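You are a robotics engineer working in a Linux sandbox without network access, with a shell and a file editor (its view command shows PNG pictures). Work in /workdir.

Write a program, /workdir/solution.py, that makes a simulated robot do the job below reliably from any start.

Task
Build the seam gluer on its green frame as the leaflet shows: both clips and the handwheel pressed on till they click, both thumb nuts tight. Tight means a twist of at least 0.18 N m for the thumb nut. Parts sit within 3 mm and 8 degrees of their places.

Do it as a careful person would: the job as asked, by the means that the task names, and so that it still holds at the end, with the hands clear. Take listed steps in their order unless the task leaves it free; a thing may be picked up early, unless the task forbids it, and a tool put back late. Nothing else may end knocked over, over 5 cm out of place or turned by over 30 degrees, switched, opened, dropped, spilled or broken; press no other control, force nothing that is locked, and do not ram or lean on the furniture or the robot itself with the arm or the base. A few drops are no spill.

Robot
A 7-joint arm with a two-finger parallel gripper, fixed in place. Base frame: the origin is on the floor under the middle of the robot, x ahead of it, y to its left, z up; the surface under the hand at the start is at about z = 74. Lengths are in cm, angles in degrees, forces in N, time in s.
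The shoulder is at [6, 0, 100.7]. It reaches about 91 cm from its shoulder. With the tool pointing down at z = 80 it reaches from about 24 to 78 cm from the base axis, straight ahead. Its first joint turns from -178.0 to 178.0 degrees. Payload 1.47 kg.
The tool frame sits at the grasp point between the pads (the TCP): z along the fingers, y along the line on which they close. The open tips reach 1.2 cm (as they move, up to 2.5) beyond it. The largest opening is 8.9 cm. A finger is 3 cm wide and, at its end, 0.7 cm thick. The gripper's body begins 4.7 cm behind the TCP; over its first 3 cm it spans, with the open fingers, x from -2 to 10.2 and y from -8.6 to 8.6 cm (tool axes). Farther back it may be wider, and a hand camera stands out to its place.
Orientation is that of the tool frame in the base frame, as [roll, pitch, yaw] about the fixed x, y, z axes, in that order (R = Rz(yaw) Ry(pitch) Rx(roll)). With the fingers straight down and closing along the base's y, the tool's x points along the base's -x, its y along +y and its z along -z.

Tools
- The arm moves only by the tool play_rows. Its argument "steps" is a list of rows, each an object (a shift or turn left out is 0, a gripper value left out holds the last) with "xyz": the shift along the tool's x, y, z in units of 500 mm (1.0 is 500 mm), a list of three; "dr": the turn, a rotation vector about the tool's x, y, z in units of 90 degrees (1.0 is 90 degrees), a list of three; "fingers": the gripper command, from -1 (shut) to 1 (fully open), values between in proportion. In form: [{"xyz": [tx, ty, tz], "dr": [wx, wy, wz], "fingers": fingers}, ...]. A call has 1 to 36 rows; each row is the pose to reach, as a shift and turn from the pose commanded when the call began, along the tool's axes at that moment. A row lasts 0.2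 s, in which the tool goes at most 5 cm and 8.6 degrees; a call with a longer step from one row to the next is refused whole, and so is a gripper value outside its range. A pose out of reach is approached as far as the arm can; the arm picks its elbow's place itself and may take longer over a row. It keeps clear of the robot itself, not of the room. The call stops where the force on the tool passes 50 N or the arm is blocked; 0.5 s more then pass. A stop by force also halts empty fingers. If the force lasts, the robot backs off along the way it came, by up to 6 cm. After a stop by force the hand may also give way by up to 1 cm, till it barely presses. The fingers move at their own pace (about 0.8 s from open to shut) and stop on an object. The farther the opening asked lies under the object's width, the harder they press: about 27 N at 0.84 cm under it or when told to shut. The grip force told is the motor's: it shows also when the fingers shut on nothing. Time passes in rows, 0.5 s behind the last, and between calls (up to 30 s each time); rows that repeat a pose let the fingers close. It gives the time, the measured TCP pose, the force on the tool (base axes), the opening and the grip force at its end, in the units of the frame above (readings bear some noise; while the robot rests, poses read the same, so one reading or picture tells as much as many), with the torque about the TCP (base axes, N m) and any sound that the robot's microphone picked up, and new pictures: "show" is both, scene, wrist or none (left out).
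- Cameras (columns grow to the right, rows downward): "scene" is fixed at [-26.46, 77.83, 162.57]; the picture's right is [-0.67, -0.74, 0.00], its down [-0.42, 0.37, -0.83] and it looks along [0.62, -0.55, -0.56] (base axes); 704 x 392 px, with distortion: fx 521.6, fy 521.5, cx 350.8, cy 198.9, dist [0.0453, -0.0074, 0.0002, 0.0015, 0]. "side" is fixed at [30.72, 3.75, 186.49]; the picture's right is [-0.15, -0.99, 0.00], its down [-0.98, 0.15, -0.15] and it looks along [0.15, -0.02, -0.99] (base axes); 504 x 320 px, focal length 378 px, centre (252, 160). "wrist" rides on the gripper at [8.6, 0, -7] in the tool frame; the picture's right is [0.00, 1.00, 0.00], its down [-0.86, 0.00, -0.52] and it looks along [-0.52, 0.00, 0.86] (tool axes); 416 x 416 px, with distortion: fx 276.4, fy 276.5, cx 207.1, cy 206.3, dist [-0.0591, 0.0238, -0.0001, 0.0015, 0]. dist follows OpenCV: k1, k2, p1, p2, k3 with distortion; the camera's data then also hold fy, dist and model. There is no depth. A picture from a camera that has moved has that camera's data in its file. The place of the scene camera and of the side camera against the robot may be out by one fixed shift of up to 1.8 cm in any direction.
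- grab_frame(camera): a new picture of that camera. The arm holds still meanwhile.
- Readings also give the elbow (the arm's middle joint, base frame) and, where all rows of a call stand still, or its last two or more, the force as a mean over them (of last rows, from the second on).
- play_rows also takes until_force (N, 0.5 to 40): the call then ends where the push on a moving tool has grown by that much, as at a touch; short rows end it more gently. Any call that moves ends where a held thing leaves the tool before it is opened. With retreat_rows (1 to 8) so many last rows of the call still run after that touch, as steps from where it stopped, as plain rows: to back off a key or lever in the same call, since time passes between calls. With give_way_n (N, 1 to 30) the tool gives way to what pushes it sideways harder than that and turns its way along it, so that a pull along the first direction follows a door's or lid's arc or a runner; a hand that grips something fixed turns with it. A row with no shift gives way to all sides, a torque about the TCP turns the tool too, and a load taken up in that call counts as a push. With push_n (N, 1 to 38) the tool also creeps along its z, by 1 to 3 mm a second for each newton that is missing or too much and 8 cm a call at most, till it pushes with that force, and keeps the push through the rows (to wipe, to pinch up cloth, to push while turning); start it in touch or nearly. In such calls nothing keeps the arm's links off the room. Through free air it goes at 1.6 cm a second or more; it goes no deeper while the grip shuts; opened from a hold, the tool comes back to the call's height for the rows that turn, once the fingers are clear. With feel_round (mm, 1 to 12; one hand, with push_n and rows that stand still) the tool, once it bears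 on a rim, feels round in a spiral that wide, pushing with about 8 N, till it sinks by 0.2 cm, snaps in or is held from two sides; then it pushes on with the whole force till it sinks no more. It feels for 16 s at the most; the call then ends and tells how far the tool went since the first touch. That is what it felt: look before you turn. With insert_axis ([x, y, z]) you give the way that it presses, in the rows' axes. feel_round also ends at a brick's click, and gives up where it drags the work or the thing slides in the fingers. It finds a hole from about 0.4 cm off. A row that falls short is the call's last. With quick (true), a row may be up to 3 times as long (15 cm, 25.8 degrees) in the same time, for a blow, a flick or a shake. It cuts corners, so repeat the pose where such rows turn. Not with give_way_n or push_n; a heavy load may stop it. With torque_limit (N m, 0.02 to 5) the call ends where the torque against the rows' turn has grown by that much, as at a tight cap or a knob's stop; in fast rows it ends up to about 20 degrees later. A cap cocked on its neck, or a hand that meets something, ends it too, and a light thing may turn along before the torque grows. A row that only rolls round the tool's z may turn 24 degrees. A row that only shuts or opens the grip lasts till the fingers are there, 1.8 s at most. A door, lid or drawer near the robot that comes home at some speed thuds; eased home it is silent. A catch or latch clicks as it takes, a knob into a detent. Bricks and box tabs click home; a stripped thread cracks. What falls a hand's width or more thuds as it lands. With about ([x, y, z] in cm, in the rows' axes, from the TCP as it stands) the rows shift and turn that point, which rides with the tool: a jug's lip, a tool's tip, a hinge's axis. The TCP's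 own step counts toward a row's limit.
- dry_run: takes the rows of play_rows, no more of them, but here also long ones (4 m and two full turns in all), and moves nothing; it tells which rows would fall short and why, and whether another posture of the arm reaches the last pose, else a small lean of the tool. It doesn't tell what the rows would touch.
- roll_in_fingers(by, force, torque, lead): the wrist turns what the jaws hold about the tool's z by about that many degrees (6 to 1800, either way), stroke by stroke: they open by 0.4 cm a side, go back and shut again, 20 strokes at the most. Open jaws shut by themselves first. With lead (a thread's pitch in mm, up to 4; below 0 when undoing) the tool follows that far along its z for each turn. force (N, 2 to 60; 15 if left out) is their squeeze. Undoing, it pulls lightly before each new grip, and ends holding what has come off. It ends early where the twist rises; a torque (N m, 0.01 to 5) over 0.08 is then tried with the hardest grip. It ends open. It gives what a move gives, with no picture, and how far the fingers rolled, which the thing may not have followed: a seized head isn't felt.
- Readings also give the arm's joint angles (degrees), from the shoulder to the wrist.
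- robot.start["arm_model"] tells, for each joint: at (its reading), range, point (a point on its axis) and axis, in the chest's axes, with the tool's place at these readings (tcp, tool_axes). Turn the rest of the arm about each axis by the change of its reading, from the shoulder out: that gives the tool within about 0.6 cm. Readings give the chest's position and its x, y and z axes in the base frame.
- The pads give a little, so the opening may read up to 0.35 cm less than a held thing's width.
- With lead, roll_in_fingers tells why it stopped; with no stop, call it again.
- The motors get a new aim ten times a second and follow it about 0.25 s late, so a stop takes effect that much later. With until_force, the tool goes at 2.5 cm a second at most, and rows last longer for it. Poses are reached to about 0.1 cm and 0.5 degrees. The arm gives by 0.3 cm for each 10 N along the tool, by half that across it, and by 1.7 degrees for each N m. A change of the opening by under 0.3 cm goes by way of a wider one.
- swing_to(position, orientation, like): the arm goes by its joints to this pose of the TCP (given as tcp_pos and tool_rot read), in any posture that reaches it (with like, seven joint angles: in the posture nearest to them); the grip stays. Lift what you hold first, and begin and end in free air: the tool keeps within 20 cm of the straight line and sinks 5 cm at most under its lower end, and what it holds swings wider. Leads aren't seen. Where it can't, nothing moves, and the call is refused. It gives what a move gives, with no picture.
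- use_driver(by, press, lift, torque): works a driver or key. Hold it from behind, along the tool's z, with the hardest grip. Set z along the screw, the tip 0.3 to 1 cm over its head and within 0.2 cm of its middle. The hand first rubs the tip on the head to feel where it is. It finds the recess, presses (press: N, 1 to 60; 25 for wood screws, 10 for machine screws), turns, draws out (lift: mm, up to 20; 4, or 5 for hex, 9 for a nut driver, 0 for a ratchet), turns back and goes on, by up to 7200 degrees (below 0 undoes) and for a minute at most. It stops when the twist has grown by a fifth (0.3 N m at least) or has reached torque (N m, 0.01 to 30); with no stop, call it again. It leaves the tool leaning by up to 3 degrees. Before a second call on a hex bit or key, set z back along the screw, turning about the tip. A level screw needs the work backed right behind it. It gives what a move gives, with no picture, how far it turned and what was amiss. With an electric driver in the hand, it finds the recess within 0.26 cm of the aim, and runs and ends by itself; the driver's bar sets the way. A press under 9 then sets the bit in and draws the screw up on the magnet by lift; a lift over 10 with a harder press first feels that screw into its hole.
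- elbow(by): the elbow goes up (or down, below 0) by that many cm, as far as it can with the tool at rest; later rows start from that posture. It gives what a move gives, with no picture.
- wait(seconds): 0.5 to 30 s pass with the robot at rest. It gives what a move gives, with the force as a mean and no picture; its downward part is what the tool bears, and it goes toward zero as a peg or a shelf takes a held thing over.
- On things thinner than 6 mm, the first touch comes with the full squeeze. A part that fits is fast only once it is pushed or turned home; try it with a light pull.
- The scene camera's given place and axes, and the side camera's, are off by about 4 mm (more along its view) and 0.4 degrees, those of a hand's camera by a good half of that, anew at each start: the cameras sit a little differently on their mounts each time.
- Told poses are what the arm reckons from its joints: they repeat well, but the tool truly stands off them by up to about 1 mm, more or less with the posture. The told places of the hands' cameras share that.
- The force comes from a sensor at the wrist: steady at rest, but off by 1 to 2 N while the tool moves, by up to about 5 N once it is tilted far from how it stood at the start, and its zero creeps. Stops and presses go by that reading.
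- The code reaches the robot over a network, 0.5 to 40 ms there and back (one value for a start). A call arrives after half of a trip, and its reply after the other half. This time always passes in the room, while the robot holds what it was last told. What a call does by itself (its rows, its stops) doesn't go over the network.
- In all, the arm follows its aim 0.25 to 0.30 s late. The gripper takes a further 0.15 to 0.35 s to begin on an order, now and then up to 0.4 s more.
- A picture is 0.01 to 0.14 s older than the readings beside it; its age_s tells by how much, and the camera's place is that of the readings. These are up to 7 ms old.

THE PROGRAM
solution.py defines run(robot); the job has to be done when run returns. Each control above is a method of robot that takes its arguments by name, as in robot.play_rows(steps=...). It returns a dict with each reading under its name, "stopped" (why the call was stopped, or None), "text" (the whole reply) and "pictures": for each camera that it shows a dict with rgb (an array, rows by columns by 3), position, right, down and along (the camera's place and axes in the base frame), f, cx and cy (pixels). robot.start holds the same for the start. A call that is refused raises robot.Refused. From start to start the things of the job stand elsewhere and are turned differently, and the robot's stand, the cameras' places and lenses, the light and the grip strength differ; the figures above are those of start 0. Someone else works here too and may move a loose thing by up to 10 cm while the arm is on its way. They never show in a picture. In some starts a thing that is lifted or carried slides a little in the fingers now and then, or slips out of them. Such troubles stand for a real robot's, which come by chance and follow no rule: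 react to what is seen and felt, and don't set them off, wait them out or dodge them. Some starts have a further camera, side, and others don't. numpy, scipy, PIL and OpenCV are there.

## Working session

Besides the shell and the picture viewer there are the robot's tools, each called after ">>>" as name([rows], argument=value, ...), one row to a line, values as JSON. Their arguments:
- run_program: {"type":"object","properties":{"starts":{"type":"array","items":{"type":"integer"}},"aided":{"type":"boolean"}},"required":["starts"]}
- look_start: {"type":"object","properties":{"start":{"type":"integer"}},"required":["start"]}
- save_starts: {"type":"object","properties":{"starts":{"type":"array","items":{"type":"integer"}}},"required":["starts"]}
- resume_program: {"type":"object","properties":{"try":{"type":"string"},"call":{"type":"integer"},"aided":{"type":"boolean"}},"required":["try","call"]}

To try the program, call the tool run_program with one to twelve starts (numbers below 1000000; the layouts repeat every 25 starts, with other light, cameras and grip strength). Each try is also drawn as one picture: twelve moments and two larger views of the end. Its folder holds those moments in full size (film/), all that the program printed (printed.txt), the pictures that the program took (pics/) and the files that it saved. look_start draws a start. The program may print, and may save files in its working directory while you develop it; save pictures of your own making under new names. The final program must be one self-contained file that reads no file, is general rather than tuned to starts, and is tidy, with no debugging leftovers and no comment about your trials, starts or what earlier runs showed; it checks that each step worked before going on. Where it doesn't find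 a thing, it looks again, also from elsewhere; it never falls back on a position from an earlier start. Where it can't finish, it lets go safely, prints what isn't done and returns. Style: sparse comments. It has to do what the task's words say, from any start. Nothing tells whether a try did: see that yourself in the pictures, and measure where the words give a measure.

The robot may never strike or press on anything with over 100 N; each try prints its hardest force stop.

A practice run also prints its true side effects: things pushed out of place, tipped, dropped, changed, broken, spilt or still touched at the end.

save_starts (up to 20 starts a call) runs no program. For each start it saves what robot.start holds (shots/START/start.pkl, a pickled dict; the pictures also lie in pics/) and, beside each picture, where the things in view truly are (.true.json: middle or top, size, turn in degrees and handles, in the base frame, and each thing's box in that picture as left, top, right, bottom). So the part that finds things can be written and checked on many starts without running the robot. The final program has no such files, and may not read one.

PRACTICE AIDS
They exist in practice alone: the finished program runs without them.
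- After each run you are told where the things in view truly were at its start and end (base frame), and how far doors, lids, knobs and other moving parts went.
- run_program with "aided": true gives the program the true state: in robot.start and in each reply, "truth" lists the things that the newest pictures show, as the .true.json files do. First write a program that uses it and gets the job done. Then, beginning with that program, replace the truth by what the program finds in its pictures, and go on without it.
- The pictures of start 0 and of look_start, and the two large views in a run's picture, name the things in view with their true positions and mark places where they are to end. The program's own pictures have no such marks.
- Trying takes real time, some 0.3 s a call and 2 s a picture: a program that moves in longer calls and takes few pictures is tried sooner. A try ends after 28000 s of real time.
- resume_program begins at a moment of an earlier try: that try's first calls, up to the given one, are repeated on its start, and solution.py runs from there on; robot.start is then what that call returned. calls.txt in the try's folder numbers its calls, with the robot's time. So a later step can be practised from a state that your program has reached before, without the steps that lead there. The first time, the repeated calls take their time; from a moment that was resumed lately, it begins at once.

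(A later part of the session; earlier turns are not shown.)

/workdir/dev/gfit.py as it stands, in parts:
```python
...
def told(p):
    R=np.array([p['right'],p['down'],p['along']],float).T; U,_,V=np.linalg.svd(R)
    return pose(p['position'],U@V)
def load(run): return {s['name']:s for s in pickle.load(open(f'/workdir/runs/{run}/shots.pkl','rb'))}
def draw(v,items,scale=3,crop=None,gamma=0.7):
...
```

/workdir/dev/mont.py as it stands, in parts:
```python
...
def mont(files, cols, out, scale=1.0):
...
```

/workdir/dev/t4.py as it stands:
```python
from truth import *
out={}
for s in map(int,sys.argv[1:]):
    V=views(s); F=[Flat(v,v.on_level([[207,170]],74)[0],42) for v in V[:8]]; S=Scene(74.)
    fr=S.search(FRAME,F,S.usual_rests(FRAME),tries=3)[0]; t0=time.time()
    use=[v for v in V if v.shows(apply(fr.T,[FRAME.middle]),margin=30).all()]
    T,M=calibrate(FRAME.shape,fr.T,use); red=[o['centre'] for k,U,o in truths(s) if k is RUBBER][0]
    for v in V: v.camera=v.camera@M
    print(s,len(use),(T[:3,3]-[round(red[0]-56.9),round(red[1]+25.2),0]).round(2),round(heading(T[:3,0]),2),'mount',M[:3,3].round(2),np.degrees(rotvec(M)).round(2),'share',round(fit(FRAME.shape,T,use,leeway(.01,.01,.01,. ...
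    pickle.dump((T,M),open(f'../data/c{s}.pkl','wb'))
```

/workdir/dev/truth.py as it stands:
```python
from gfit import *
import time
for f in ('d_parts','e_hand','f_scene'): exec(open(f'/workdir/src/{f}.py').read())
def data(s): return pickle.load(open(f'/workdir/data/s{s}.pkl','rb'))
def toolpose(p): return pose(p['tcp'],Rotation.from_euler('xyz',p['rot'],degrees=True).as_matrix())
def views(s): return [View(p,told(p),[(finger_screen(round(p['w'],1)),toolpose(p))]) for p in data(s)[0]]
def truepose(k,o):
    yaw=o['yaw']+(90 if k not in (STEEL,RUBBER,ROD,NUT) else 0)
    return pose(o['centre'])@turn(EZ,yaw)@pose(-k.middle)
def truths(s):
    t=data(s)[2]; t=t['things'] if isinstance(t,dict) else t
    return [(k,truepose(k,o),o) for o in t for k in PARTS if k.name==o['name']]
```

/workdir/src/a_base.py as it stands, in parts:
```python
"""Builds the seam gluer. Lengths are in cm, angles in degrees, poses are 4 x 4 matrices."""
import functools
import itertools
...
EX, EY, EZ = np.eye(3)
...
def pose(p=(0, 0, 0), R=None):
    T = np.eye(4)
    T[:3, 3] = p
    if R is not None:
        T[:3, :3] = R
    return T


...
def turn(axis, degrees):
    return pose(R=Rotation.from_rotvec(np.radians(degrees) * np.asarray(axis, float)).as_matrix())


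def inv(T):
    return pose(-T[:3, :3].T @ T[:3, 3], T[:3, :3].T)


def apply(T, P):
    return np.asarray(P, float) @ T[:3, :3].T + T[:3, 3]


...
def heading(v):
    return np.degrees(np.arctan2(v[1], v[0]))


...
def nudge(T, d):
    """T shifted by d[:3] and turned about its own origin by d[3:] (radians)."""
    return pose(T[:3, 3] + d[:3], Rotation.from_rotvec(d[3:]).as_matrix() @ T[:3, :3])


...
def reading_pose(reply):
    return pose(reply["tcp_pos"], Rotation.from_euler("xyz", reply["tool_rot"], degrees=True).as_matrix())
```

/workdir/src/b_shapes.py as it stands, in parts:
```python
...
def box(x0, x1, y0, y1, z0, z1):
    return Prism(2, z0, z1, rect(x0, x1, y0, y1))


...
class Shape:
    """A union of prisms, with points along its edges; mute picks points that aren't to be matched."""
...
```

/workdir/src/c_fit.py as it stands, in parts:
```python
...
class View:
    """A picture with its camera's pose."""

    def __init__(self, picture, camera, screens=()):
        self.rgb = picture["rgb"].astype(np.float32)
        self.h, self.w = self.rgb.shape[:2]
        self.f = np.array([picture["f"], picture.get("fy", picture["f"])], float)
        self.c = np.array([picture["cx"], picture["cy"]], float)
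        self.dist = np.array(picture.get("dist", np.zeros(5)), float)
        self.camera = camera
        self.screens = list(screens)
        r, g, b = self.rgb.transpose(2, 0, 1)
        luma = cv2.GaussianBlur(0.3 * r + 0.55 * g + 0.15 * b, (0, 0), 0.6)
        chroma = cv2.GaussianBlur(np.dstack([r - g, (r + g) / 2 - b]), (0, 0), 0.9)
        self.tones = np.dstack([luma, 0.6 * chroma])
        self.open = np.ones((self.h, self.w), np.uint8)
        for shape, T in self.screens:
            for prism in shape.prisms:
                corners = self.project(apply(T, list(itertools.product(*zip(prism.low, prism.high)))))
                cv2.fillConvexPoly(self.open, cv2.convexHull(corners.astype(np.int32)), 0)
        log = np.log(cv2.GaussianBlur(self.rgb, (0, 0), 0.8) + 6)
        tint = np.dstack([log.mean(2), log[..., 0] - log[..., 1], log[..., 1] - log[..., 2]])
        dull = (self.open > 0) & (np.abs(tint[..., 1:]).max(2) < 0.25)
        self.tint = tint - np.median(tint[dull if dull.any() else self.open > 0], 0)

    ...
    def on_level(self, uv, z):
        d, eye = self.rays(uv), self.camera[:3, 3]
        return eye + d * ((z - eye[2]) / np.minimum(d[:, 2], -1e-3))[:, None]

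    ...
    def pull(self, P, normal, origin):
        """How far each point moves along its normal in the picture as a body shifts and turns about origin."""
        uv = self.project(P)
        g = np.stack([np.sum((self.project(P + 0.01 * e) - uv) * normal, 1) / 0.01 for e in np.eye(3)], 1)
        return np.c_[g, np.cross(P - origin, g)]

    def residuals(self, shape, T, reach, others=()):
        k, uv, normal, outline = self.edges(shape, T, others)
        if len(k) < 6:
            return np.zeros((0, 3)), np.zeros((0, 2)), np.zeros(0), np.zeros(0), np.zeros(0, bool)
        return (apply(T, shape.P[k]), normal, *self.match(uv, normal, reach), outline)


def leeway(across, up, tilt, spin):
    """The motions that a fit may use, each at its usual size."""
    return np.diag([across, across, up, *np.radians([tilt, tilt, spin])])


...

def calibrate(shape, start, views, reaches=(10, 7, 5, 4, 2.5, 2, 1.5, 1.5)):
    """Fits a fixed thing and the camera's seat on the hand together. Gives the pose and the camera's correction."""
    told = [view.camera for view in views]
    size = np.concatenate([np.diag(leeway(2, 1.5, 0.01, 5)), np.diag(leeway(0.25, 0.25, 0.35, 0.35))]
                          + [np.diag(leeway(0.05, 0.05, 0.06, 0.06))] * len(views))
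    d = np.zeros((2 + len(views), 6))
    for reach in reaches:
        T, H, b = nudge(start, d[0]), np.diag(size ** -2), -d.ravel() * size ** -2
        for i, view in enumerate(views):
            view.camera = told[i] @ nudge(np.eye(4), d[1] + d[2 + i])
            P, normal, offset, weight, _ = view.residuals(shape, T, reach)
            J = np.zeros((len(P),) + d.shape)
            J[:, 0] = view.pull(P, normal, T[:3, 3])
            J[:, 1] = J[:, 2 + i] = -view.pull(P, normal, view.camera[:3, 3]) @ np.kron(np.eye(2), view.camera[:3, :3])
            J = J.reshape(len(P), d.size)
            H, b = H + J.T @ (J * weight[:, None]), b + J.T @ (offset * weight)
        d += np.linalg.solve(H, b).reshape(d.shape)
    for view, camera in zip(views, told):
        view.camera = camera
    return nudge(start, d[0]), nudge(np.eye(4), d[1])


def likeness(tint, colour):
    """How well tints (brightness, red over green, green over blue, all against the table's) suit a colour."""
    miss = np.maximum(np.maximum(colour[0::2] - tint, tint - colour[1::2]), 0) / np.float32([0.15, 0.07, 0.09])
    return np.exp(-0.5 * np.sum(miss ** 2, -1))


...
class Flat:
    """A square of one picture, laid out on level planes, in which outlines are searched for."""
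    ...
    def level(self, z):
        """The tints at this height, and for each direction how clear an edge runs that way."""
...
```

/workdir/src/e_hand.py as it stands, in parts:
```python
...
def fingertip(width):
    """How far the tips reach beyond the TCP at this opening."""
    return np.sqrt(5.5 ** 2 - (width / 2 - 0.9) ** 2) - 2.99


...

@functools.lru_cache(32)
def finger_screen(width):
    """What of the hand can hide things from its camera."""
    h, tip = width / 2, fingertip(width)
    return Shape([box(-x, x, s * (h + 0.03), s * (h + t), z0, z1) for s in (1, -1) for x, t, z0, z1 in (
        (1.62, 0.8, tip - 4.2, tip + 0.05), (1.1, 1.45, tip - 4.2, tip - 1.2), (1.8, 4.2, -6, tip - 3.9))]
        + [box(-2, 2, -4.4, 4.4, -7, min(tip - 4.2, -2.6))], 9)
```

View /workdir/out/m.png

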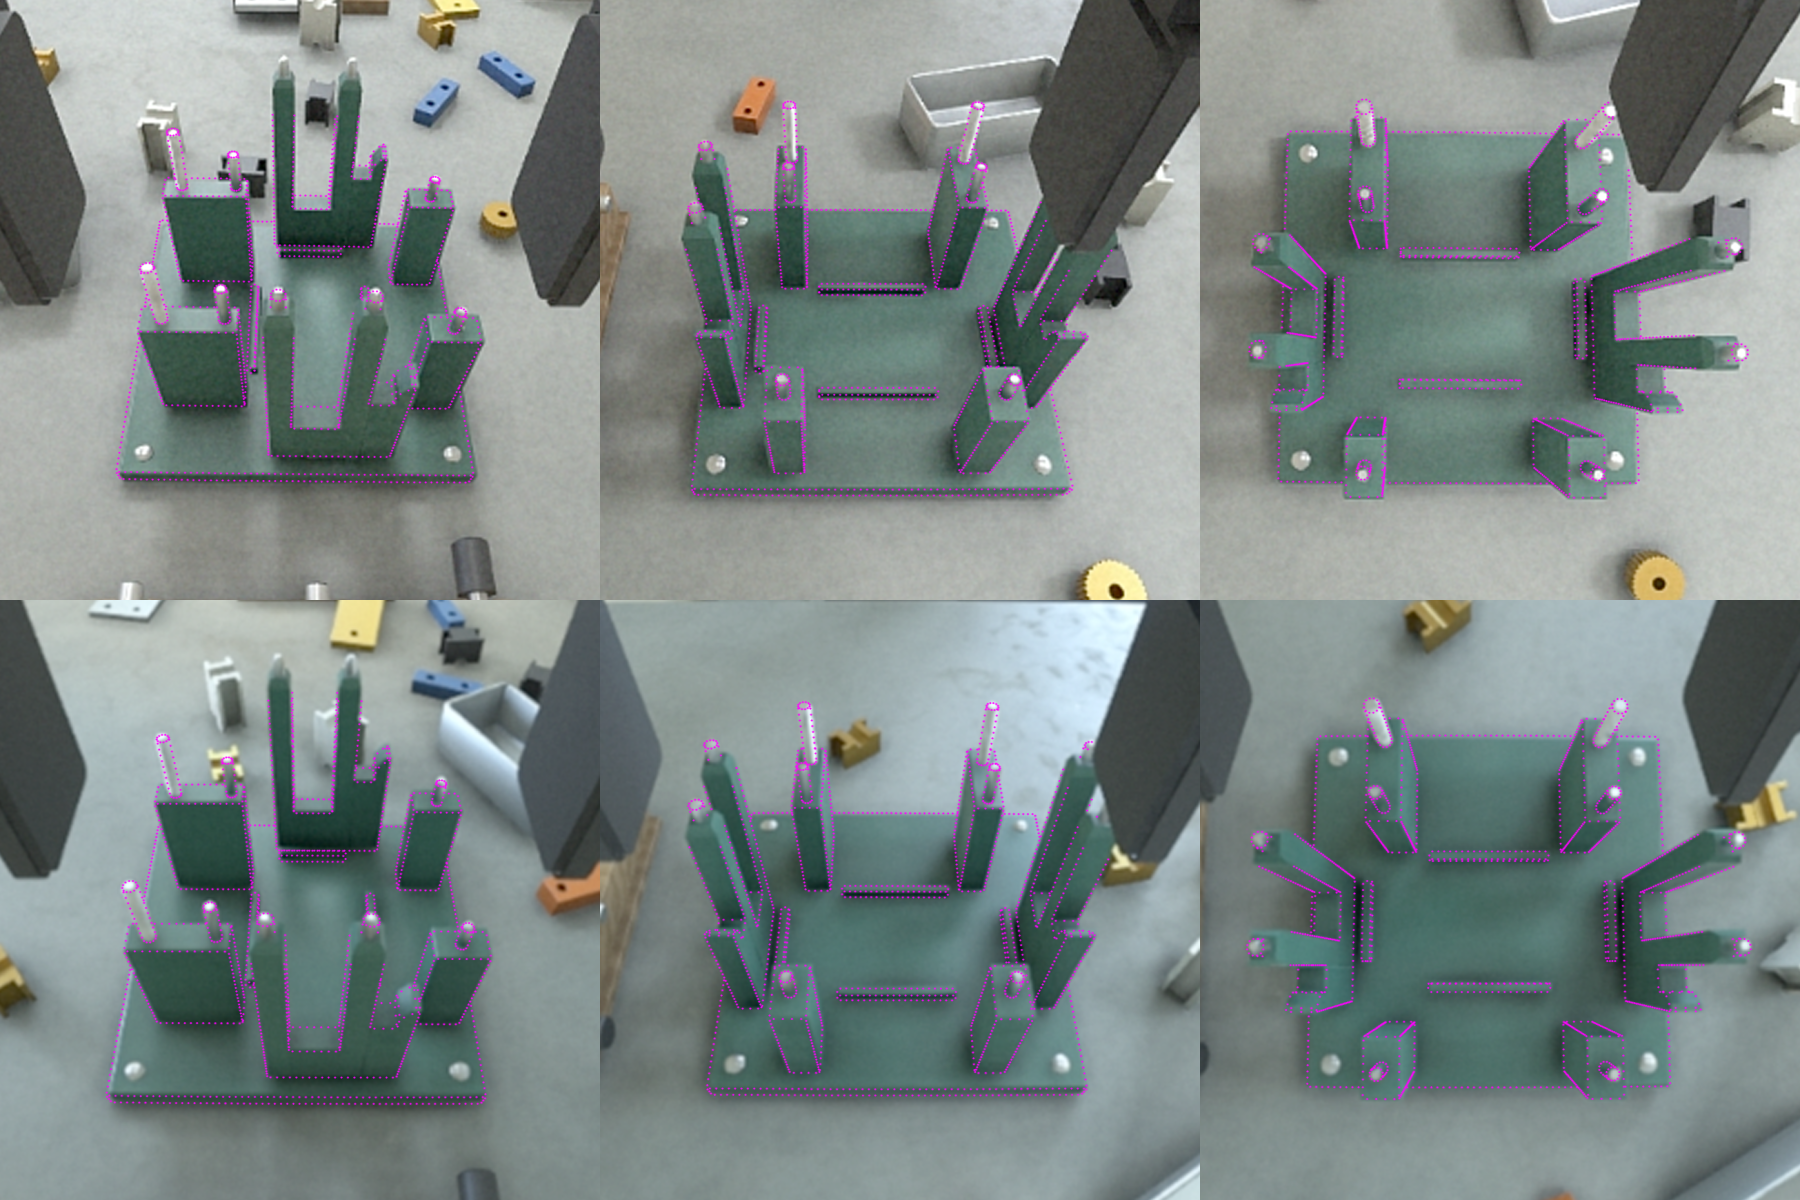

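```bash
cd /workdir; python3 - <<'EOF'
s=open('src/e_hand.py').read()
s=s[:s.index('@functools')]+'''@functools.lru_cache(32)
def finger_screen(width):
    """What of the hand can hide things from its camera."""
    h, tip = width / 2, fingertip(width)
    return Shape([box(-x, x, s * (h + t0), s * (h + t1), z0, z1) for s in (1, -1) for x, t0, t1, z0, z1 in (
        (1.62, 0.03, 0.8, tip - 4.2, tip + 0.05), (1.1, 0.8, 1.45, tip - 4.2, tip - 1.2), (1.7, -0.3, 3.6, -6, tip - 4.1))], 9)


def finger_shape(width):
    h, tip = width / 2, fingertip(width)
    return Shape([box(-1.5, 1.5, s * h, s * (h + 0.68), tip - 4.2, tip - 0.18) for s in (1, -1)], 0.15,
                 lambda P: (P[:, 2] < tip - 3.5) | ((abs(P[:, 1]) > h + 0.6) & (P[:, 2] < tip - 1.2)))
'''
open('src/e_hand.py','w').write(s)
EOF
cd dev; cat > t5.py <<'EOF'
from truth import *
S=load('005_start2'); L=[]; M=pickle.load(open('../data/c2.pkl','rb'))[1]
for n in ('finger_1','finger_0.3','finger_-0.3','finger_-0.6'):
    p=S[n]; v=View(p,told(p)@M,[(finger_screen(round(p['w'],1)),toolpose(p))]); m=v.open.copy(); v.screens=[]
    im=draw(v,[(finger_shape(p['w']),toolpose(p))],2,None,.5)
    cv2.drawContours(im,cv2.findContours(cv2.resize(m,None,fx=2,fy=2)[::-1,::-1].copy(),cv2.RETR_LIST,1)[0],-1,(0,255,0),1); L.append(im[:440])
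mont(L,2,'../out/m.png')
for s in range(12):
    V=views(s); P=data(s)[0]; T,M=pickle.load(open(f'../data/c{s}.pkl','rb'))
    for v,p in zip(V,P): v.camera=inv(toolpose(p))@v.camera@M; v.screens=[]
    U,q=fit(finger_shape(8.88),np.eye(4),V[:4],leeway(.3,.3,.01,.01),reaches=(10,5,3,2,1.5))
    print(s,U[:3,3].round(2),round(q,2),round(T[2,3],2),[p['w'] for p in P[:2]])
EOF
python3 t5.py
```

```text
0 [0.07 0.03 0.01] 0.59 73.91 [8.88, 8.88]
1 [0.07 0.01 0.01] 0.65 73.96 [8.87, 8.87]
2 [0.08 0.   0.01] 0.66 73.91 [8.88, 8.88]
3 [ 0.09  0.02 -0.11] 0.68 74.04 [8.87, 8.87]
4 [0.07 0.03 0.07] 0.64 73.78 [8.89, 8.89]
5 [ 0.04  0.   -0.07] 0.62 74.04 [8.88, 8.88]
6 [ 0.05 -0.   -0.05] 0.66 73.95 [8.88, 8.88]
7 [ 0.11  0.02 -0.12] 0.55 74.16 [8.89, 8.89]
8 [ 0.09  0.01 -0.18] 0.63 74.1 [8.89, 8.89]
9 [ 0.13  0.03 -0.04] 0.64 74.03 [8.89, 8.89]
10 [ 0.1   0.04 -0.05] 0.67 73.99 [8.88, 8.88]
11 [ 0.13  0.11 -0.12] 0.66 74.08 [8.88, 8.88]
```

View /workdir/out/m.png

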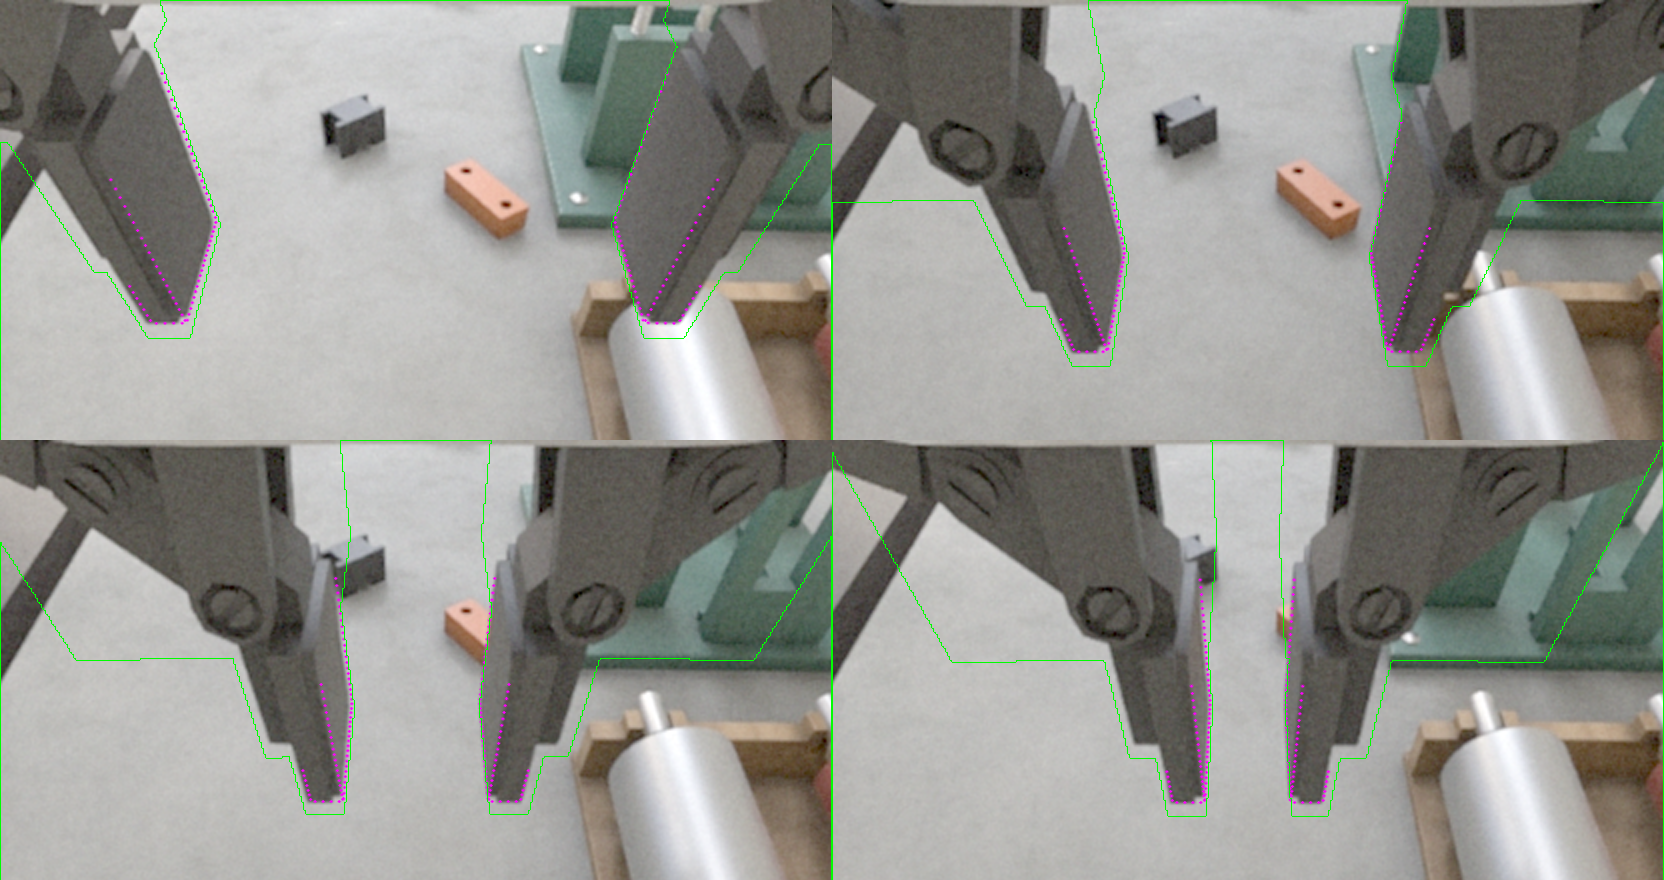

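```bash
cd /workdir; python3 - <<'EOF'
s=open('src/e_hand.py').read()
s=s.replace('box(-1.5, 1.5, s * h, s * (h + 0.68), tip - 4.2, tip - 0.18)','box(-1.42, 1.58, s * h, s * (h + 0.68), tip - 4.2, tip - 0.22)')
s=s.replace('''(1.7, -0.3, 3.6, -6, tip - 4.1))], 9)''','''(1.8, 0, 2.0, -6, tip - 3.7),
        (1.8, 2.0, 4.0, -6, tip - 5))], 9)''')
open('src/e_hand.py','w').write(s)
s=open('src/c_fit.py').read()
a=s.index('def calibrate('); b=s.index('def likeness(')
s=s[:a]+'''def calibrate(shape, start, views, fingers, reaches=(10, 7, 5, 4, 2.5, 2, 1.5, 1.5)):
    """Fits a fixed thing and the camera's seat on the hand together. Gives the pose and the seat's correction."""
    size = np.concatenate([np.diag(leeway(2, 1.5, 0.01, 5)), np.diag(leeway(0.25, 0.25, 0.35, 0.35))]
                          + [np.diag(leeway(0.05, 0.05, 0.06, 0.06))] * len(views))
    d = np.zeros((2 + len(views), 6))
    for reach in reaches:
        T, H, b = nudge(start, d[0]), np.diag(size ** -2), -d.ravel() * size ** -2
        for i, view in [*enumerate(views), (None, views[0])]:
            view, own = copy.copy(view), [1] if i is None else [1, 2 + i]
            view.camera = view.camera @ nudge(np.eye(4), d[own].sum(0))
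            view.screens = [] if i is None else view.screens
            P, normal, offset, weight, _ = view.residuals(*((fingers, view.hand) if i is None else (shape, T)), reach)
            J = np.zeros((len(P),) + d.shape)
            J[:, 0] = 0 if i is None else view.pull(P, normal, T[:3, 3])
            J[:, own] = -(view.pull(P, normal, view.camera[:3, 3]) @ np.kron(np.eye(2), view.camera[:3, :3]))[:, None]
            J = J.reshape(len(P), d.size)
            H, b = H + J.T @ (J * weight[:, None]), b + J.T @ (offset * weight)
        d += np.linalg.solve(H, b).reshape(d.shape)
    return nudge(start, d[0]), nudge(np.eye(4), d[1])


'''+s[b:]
s=s.replace('''    """A picture with its camera's pose."""

    def __init__(self, picture, camera, screens=()):''','''    """A picture with the poses of its camera and of the hand, and the fingers that hide part of it."""

    def __init__(self, picture, camera, hand=None, fingers=None):''').replace('''        self.camera = camera
        self.screens = list(screens)''','''        self.camera, self.hand = camera, hand
        self.screens = [(fingers, hand)] if fingers else []''')
open('src/c_fit.py','w').write(s)
s=open('src/a_base.py').read().replace('import functools','import copy\nimport functools'); open('src/a_base.py','w').write(s)
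s=open('dev/truth.py').read()
s=s.replace("def views(s): return [View(p,told(p),[(finger_screen(round(p['w'],1)),toolpose(p))]) for p in data(s)[0]]","""def views(s,cal=False):
    P,st,_=data(s); m0=inv(reading_pose(st))@told(st['pictures']['wrist']); M=pickle.load(open(f'/workdir/data/c{s}.pkl','rb'))[1] if cal else np.eye(4)
    return [View(p,told(p)@M,told(p)@inv(m0),finger_screen(round(p['w'],1))) for p in P]""")
open('dev/truth.py','w').write(s)
EOF
cd dev; sed -i 's/calibrate(FRAME.shape,fr.T,use)/calibrate(FRAME.shape,fr.T,use,finger_shape(8.88))/' t4.py; export OMP_NUM_THREADS=1; (python3 t4.py 0 1 2 3 4 5 > ../out/a.txt 2>&1 &  python3 t4.py 6 7 8 9 10 11 > ../out/b.txt 2>&1; wait); cat ../out/a.txt ../out/b.txt
cat > t6.py <<'EOF'
from truth import *
L=[]
for s in (0,1,4,8,9,10):
    V=views(s,True)[:8]; flats=[Flat(v,v.on_level([[207,170]],74)[0],42) for v in V]; Tf=pickle.load(open(f'../data/c{s}.pkl','rb'))[0]
    depth, side = np.arange(11, 62, 0.25), np.arange(-70, 70, 0.25); row=[]
    for yaw in (0,-90):
        T=Tf@turn(EZ,yaw); P = apply(T, np.dstack([*np.meshgrid(depth, side, indexing="ij"), np.zeros((len(depth), len(side)))]))
        edge, seen = np.zeros(P.shape[:2], np.float32), np.zeros(P.shape[:2], np.float32)
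        for flat in flats:
            tint, edges = flat.level(74.)
            at = np.float32((P[..., :2] - flat.xy[0, 0]) / flat.CELL)[..., ::-1].copy()
            way = int(round(heading(T[:3, 1]) / 180 * flat.WAYS)) % flat.WAYS
            edge += cv2.remap(ndimage.maximum_filter(edges[way], 3), at, None, cv2.INTER_LINEAR)
            seen += cv2.remap(np.float32(tint[..., 0] < 8), at, None, cv2.INTER_NEAREST)
        im=cv2.applyColorMap((255*np.clip(edge/np.maximum(seen,1),0,1)).astype(np.uint8),cv2.COLORMAP_JET); im[seen==0]=0; row.append(im[::-1,::-1])
    L.append(np.vstack(row))
mont(L,3,'../out/m.png')
EOF
python3 t6.py
```

```text
0 9 [57.05 -1.6  73.95] -0.13 mount [ 0.1  -0.1  -0.22] [-0.09  0.13 -0.1 ] share 0.54 1.2s
1 8 [57.14 -1.8  73.8 ] -0.53 mount [ 0.02  0.21 -0.09] [ 0.3  -0.45  0.45] share 0.6 1.1s
2 8 [57.08 -1.6  73.94] -0.07 mount [-0.04  0.   -0.07] [ 0.07 -0.09  0.14] share 0.56 1.1s
3 8 [57.01 -1.7  74.17] -0.15 mount [-0.09 -0.04  0.32] [ 0.11  0.   -0.01] share 0.66 1.1s
4 9 [57.04 -1.85 73.87] -0.05 mount [ 0.27  0.05 -0.47] [-0.   -0.28  0.12] share 0.52 1.3s
5 9 [57.02 -1.77 73.98] -0.03 mount [-0.02  0.2  -0.07] [-0.07  0.07 -0.13] share 0.63 1.3s
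6 9 [57.   -1.79 73.94] -0.08 mount [-0.    0.27  0.02] [-0.19  0.04 -0.08] share 0.65 1.2s
7 7 [57.17 -1.64 74.1 ] -0.14 mount [ 0.17  0.32 -0.03] [-0.05  0.04 -0.1 ] share 0.58 1.0s
8 9 [57.02 -1.68 73.96] -0.03 mount [-0.07 -0.    0.33] [ 0.09  0.02 -0.18] share 0.5 1.2s
9 9 [57.01 -1.54 74.03] -0.17 mount [-0.   -0.12 -0.02] [-0.31  0.17 -0.14] share 0.46 1.2s
10 9 [56.97 -1.71 73.99] -0.01 mount [0.17 0.05 0.24] [-0.08 -0.1   0.07] share 0.55 1.2s
11 9 [56.99 -1.8  73.94] -0.01 mount [ 0.1  -0.01  0.17] [-0.04  0.06 -0.14] share 0.63 1.2s
```

View /workdir/out/m.png

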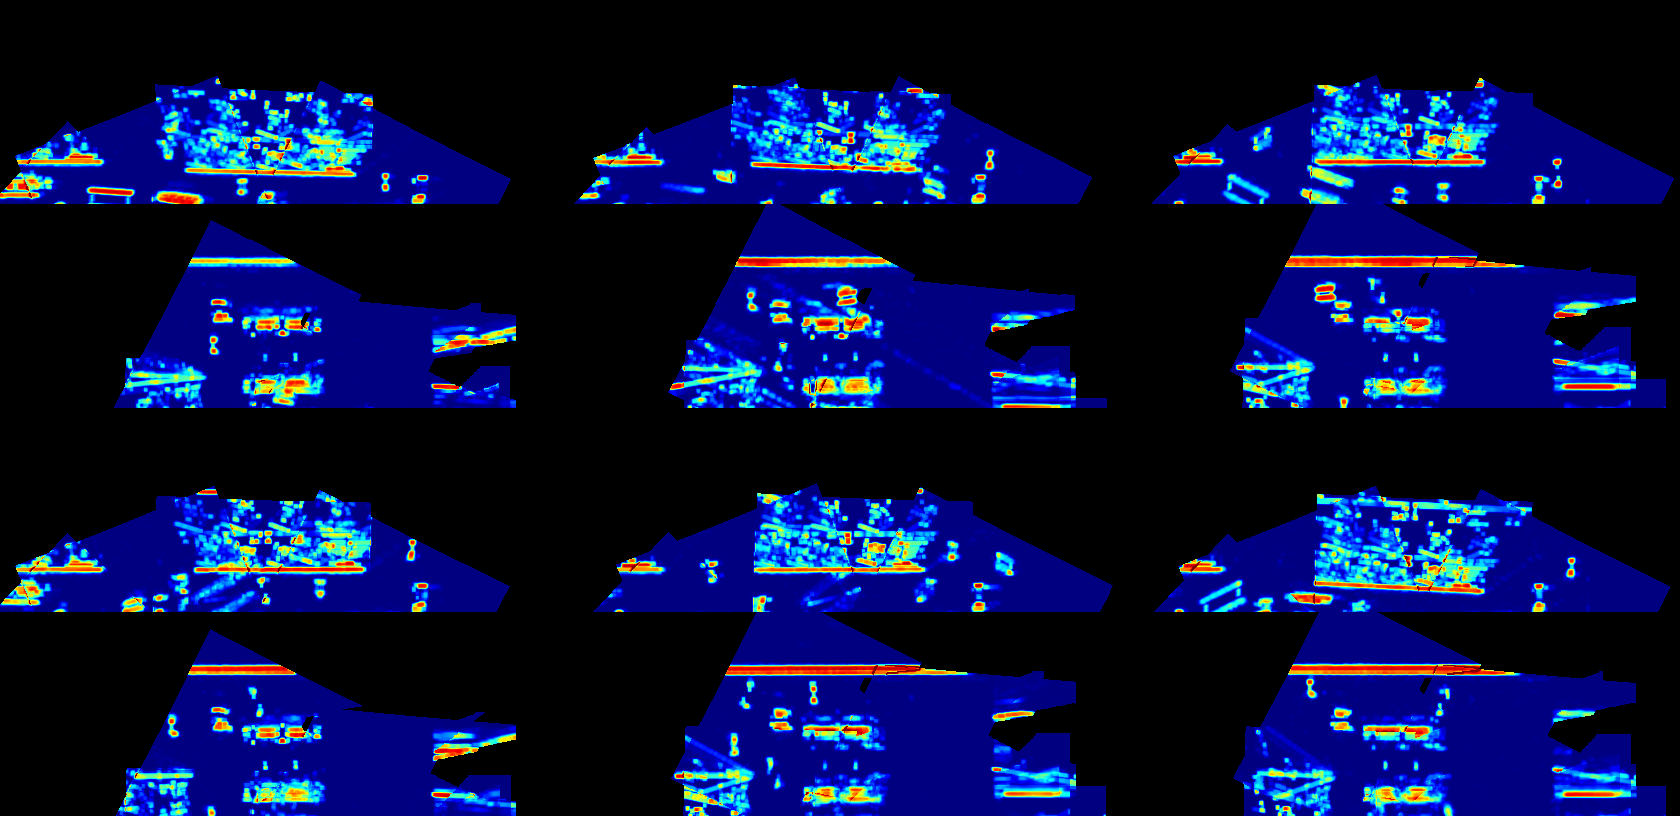

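```bash
cd /workdir; ls; ls src dev data runs; wc -l src/*.py dev/*.py; cat src/a_base.py src/b_shapes.py
```

```text
data
dev
out
pics
runs
shots
solution.py
src
start0
data:
c0.pkl
c1.pkl
c10.pkl
c11.pkl
c2.pkl
c3.pkl
c4.pkl
c5.pkl
c6.pkl
c7.pkl
c8.pkl
c9.pkl
s0.pkl
s1.pkl
s10.pkl
s11.pkl
s2.pkl
s3.pkl
s4.pkl
s5.pkl
s6.pkl
s7.pkl
s8.pkl
s9.pkl

dev:
e1.py
e2.py
e3.py
e4.py
frame.pkl
g_fing.py
g_fix.py
g_frame.py
g_parts.py
geo.py
gfit.py
mont.py
mosaic.py
survey.py
t1.py
t2.py
t3.py
t4.py
t5.py
t6.py
truth.py
xlib.py

runs:
002_start1
003_start2
004_start2
005_start2
006_start2
008_start7
009_start0
009_start1
009_start10
009_start11
009_start2
009_start3
009_start4
009_start5
009_start6
009_start8
009_start9

src:
a_base.py
b_shapes.py
c_fit.py
d_parts.py
e_hand.py
f_scene.py
   77 src/a_base.py
  127 src/b_shapes.py
  220 src/c_fit.py
  115 src/d_parts.py
   33 src/e_hand.py
   94 src/f_scene.py
   11 dev/e1.py
   31 dev/e2.py
   36 dev/e3.py
   28 dev/e4.py
   20 dev/g_fing.py
   26 dev/g_fix.py
   22 dev/g_frame.py
   57 dev/g_parts.py
   20 dev/geo.py
   59 dev/gfit.py
   12 dev/mont.py
   11 dev/mosaic.py
   37 dev/survey.py
   33 dev/t1.py
    7 dev/t2.py
   19 dev/t3.py
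   10 dev/t4.py
   12 dev/t5.py
   17 dev/t6.py
   14 dev/truth.py
   47 dev/xlib.py
 1195 total
"""Builds the seam gluer. Lengths are in cm, angles in degrees, poses are 4 x 4 matrices."""
import copy
import functools
import itertools

import cv2
import numpy as np
from scipy import ndimage
from scipy.spatial import cKDTree
from scipy.spatial.transform import Rotation

EX, EY, EZ = np.eye(3)


# ---------------------------------------------------------------- poses

def pose(p=(0, 0, 0), R=None):
    T = np.eye(4)
    T[:3, 3] = p
    if R is not None:
        T[:3, :3] = R
    return T


def shift(x=0.0, y=0.0, z=0.0):
    return pose((x, y, z))


def turn(axis, degrees):
    return pose(R=Rotation.from_rotvec(np.radians(degrees) * np.asarray(axis, float)).as_matrix())


def inv(T):
    return pose(-T[:3, :3].T @ T[:3, 3], T[:3, :3].T)


def apply(T, P):
    return np.asarray(P, float) @ T[:3, :3].T + T[:3, 3]


def rotvec(R):
    return Rotation.from_matrix(R[:3, :3]).as_rotvec()


def angle(A, B):
    return np.degrees(np.linalg.norm(rotvec(A[:3, :3].T @ B[:3, :3])))


def gap(A, B):
    return np.linalg.norm(A[:3, 3] - B[:3, 3])


def heading(v):
    return np.degrees(np.arctan2(v[1], v[0]))


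def wrap(a):
    return (a + 180) % 360 - 180


def unit(v):
    return v / np.maximum(np.linalg.norm(v, axis=-1, keepdims=True), 1e-9)


def nudge(T, d):
    """T shifted by d[:3] and turned about its own origin by d[3:] (radians)."""
    return pose(T[:3, 3] + d[:3], Rotation.from_rotvec(d[3:]).as_matrix() @ T[:3, :3])


def between(A, B, s):
    return nudge(A, s * np.r_[B[:3, 3] - A[:3, 3], rotvec(B[:3, :3] @ A[:3, :3].T)])


def reading_pose(reply):
    return pose(reply["tcp_pos"], Rotation.from_euler("xyz", reply["tool_rot"], degrees=True).as_matrix())


# ---------------------------------------------------------------- shapes

def rect(u0, u1, v0, v1):
    return [(u0, v0), (u1, v0), (u1, v1), (u0, v1)]


def arc(u, v, r, a0, a1, n):
    return [(u + r * np.cos(a), v + r * np.sin(a)) for a in np.radians(np.linspace(a0, a1, n))]


def circle(u, v, r, n=16):
    return arc(u, v, r * (1 + 3.3 / n ** 2), 0, 360, n + 1)[:-1]


class Prism:
    """An outline with holes, drawn out along one axis; the outline uses the other two in their order."""

    def __init__(self, axis, lo, hi, outline, *holes):
        self.order = [a for a in range(3) if a != axis] + [axis]
        self.lo, self.hi = min(lo, hi), max(lo, hi)
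        self.rings = []
        for k, ring in enumerate((outline,) + holes):
            ring = np.array(ring, float)
            after = np.roll(ring, -1, 0)
            area = np.sum(ring[:, 0] * after[:, 1] - ring[:, 1] * after[:, 0])
            self.rings.append(ring if (area > 0) == (k == 0) else ring[::-1])
        self.a = np.vstack(self.rings)
        self.d = np.vstack([np.roll(r, -1, 0) - r for r in self.rings])
        self.low = self.lift([*self.a.min(0), self.lo])
        self.high = self.lift([*self.a.max(0), self.hi])

    def lift(self, P):
        return np.asarray(P, float)[..., np.argsort(self.order)]

    def covers(self, uv):
        s = (uv[:, 1:2] - self.a[:, 1]) / np.where(self.d[:, 1] == 0, 1e-12, self.d[:, 1])
        return ((s >= 0) & (s < 1) & (self.a[:, 0] + s * self.d[:, 0] > uv[:, :1])).sum(1) % 2 == 1

    def contains(self, P):
        out = np.all((P > self.low) & (P < self.high), 1)
        out[out] = self.covers(P[out][:, self.order[:2]])
        return out

    def hides(self, P, eye):
        D = eye - P
        D = np.where(np.abs(D) < 1e-9, 1e-9, D)
        t0, t1 = (self.low - P) / D, (self.high - P) / D
        near, far = np.maximum(np.minimum(t0, t1).max(1), 0), np.minimum(np.maximum(t0, t1).min(1), 1)
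        out = near < far
        if out.any():
            p, d, near, far = P[out][:, self.order[:2]], D[out][:, self.order[:2]], near[out, None], far[out, None]
            wu, wv = self.a[:, 0] - p[:, :1], self.a[:, 1] - p[:, 1:]
            det = d[:, :1] * self.d[:, 1] - d[:, 1:] * self.d[:, 0] + 1e-12
            t, s = (wu * self.d[:, 1] - wv * self.d[:, 0]) / det, (wu * d[:, 1:] - wv * d[:, :1]) / det
            out[out] = ((t > near) & (t < far) & (s >= 0) & (s <= 1)).any(1) | self.covers(p + d * (near + far) / 2)
        return out

    def edges(self):
        """Each edge as its two ends and the normals of its two faces."""
        for ring in self.rings:
            d = unit(np.roll(ring, -1, 0) - ring)
            normal = np.c_[d[:, 1], -d[:, 0], 0 * d[:, 0]]
            for k, a in enumerate(ring):
                b = ring[(k + 1) % len(ring)]
                yield self.lift([[*a, self.lo], [*b, self.lo], normal[k], -EZ])
                yield self.lift([[*a, self.hi], [*b, self.hi], normal[k], EZ])
                yield self.lift([[*a, self.lo], [*a, self.hi], normal[k], normal[k - 1]])


def box(x0, x1, y0, y1, z0, z1):
    return Prism(2, z0, z1, rect(x0, x1, y0, y1))


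def spindle(*steps):
    """Round steps (radius, from, to) along y."""
    return [Prism(1, a, b, circle(0, 0, r, 24)) for r, a, b in steps]


class Shape:
    """A union of prisms, with points along its edges; mute picks points that aren't to be matched."""

    def __init__(self, prisms, step=0.2, mute=None):
        self.prisms = prisms
        self.low = np.min([p.low for p in prisms], 0)
        self.high = np.max([p.high for p in prisms], 0)
        rows = []
        for a, b, n1, n2 in itertools.chain(*(p.edges() for p in prisms)):
            n = max(1, int(np.linalg.norm(b - a) / step))
            rows += [(a + (b - a) * (k + 0.5) / n, unit(b - a), n1, n2) for k in range(n)]
        P, tangent, n1, n2 = np.array(rows).transpose(1, 0, 2)
        sharp = np.sum(n1 * n2, 1) < 0.8
        ahead, side1, side2 = (self.contains(P + 0.02 * d) for d in (n1 + n2, n1 - n2, n2 - n1))
        keep = np.where(sharp, np.where(ahead, ~(side1 & side2), side1 == side2), ~ahead)
        self.wire = P[keep]
        if mute:
            keep &= ~mute(P)
        fold = (sharp & ahead)[:, None]
        out = np.where(fold & side1[:, None], n2 - n1, np.where(fold & side2[:, None], n1 - n2, n1 + n2))
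        self.P, self.tangent, self.n1, self.n2 = P[keep], tangent[keep], n1[keep], n2[keep]
        self.sharp, self.outside = sharp[keep], (P + 0.02 * out)[keep]

    def skin(self):
        """Points just under the surface, about evenly spread."""
        step = np.clip(np.linalg.norm(self.high - self.low) / 25, 0.2, 0.4)
        P = np.vstack([np.stack(np.meshgrid(*(np.linspace(a + 0.04, b - 0.04, int((b - a) / step) + 2)
                                              for a, b in zip(p.low, p.high))), -1).reshape(-1, 3) for p in self.prisms])
        P = P[self.contains(P)]
        return P[~np.all([self.contains(P + s * 0.7 * step * e) for e in np.eye(3) for s in (1, -1)], 0)]

    def contains(self, P):
        return np.any([p.contains(P) for p in self.prisms], 0)

    def hides(self, P, eye):
        out = np.zeros(len(P), bool)
        for prism in self.prisms:
            out |= prism.hides(P, eye)
        return out

    def seen_from(self, eye):
        """The edge points in sight, and which of them lie on the outline."""
        f1, f2 = (np.sum(n * (eye - self.P), 1) > 0 for n in (self.n1, self.n2))
        k = np.flatnonzero(np.where(self.sharp, f1 | f2, f1 != f2))
        k = k[~self.hides(self.outside[k], eye)]
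        return k, (f1 != f2)[k]
```

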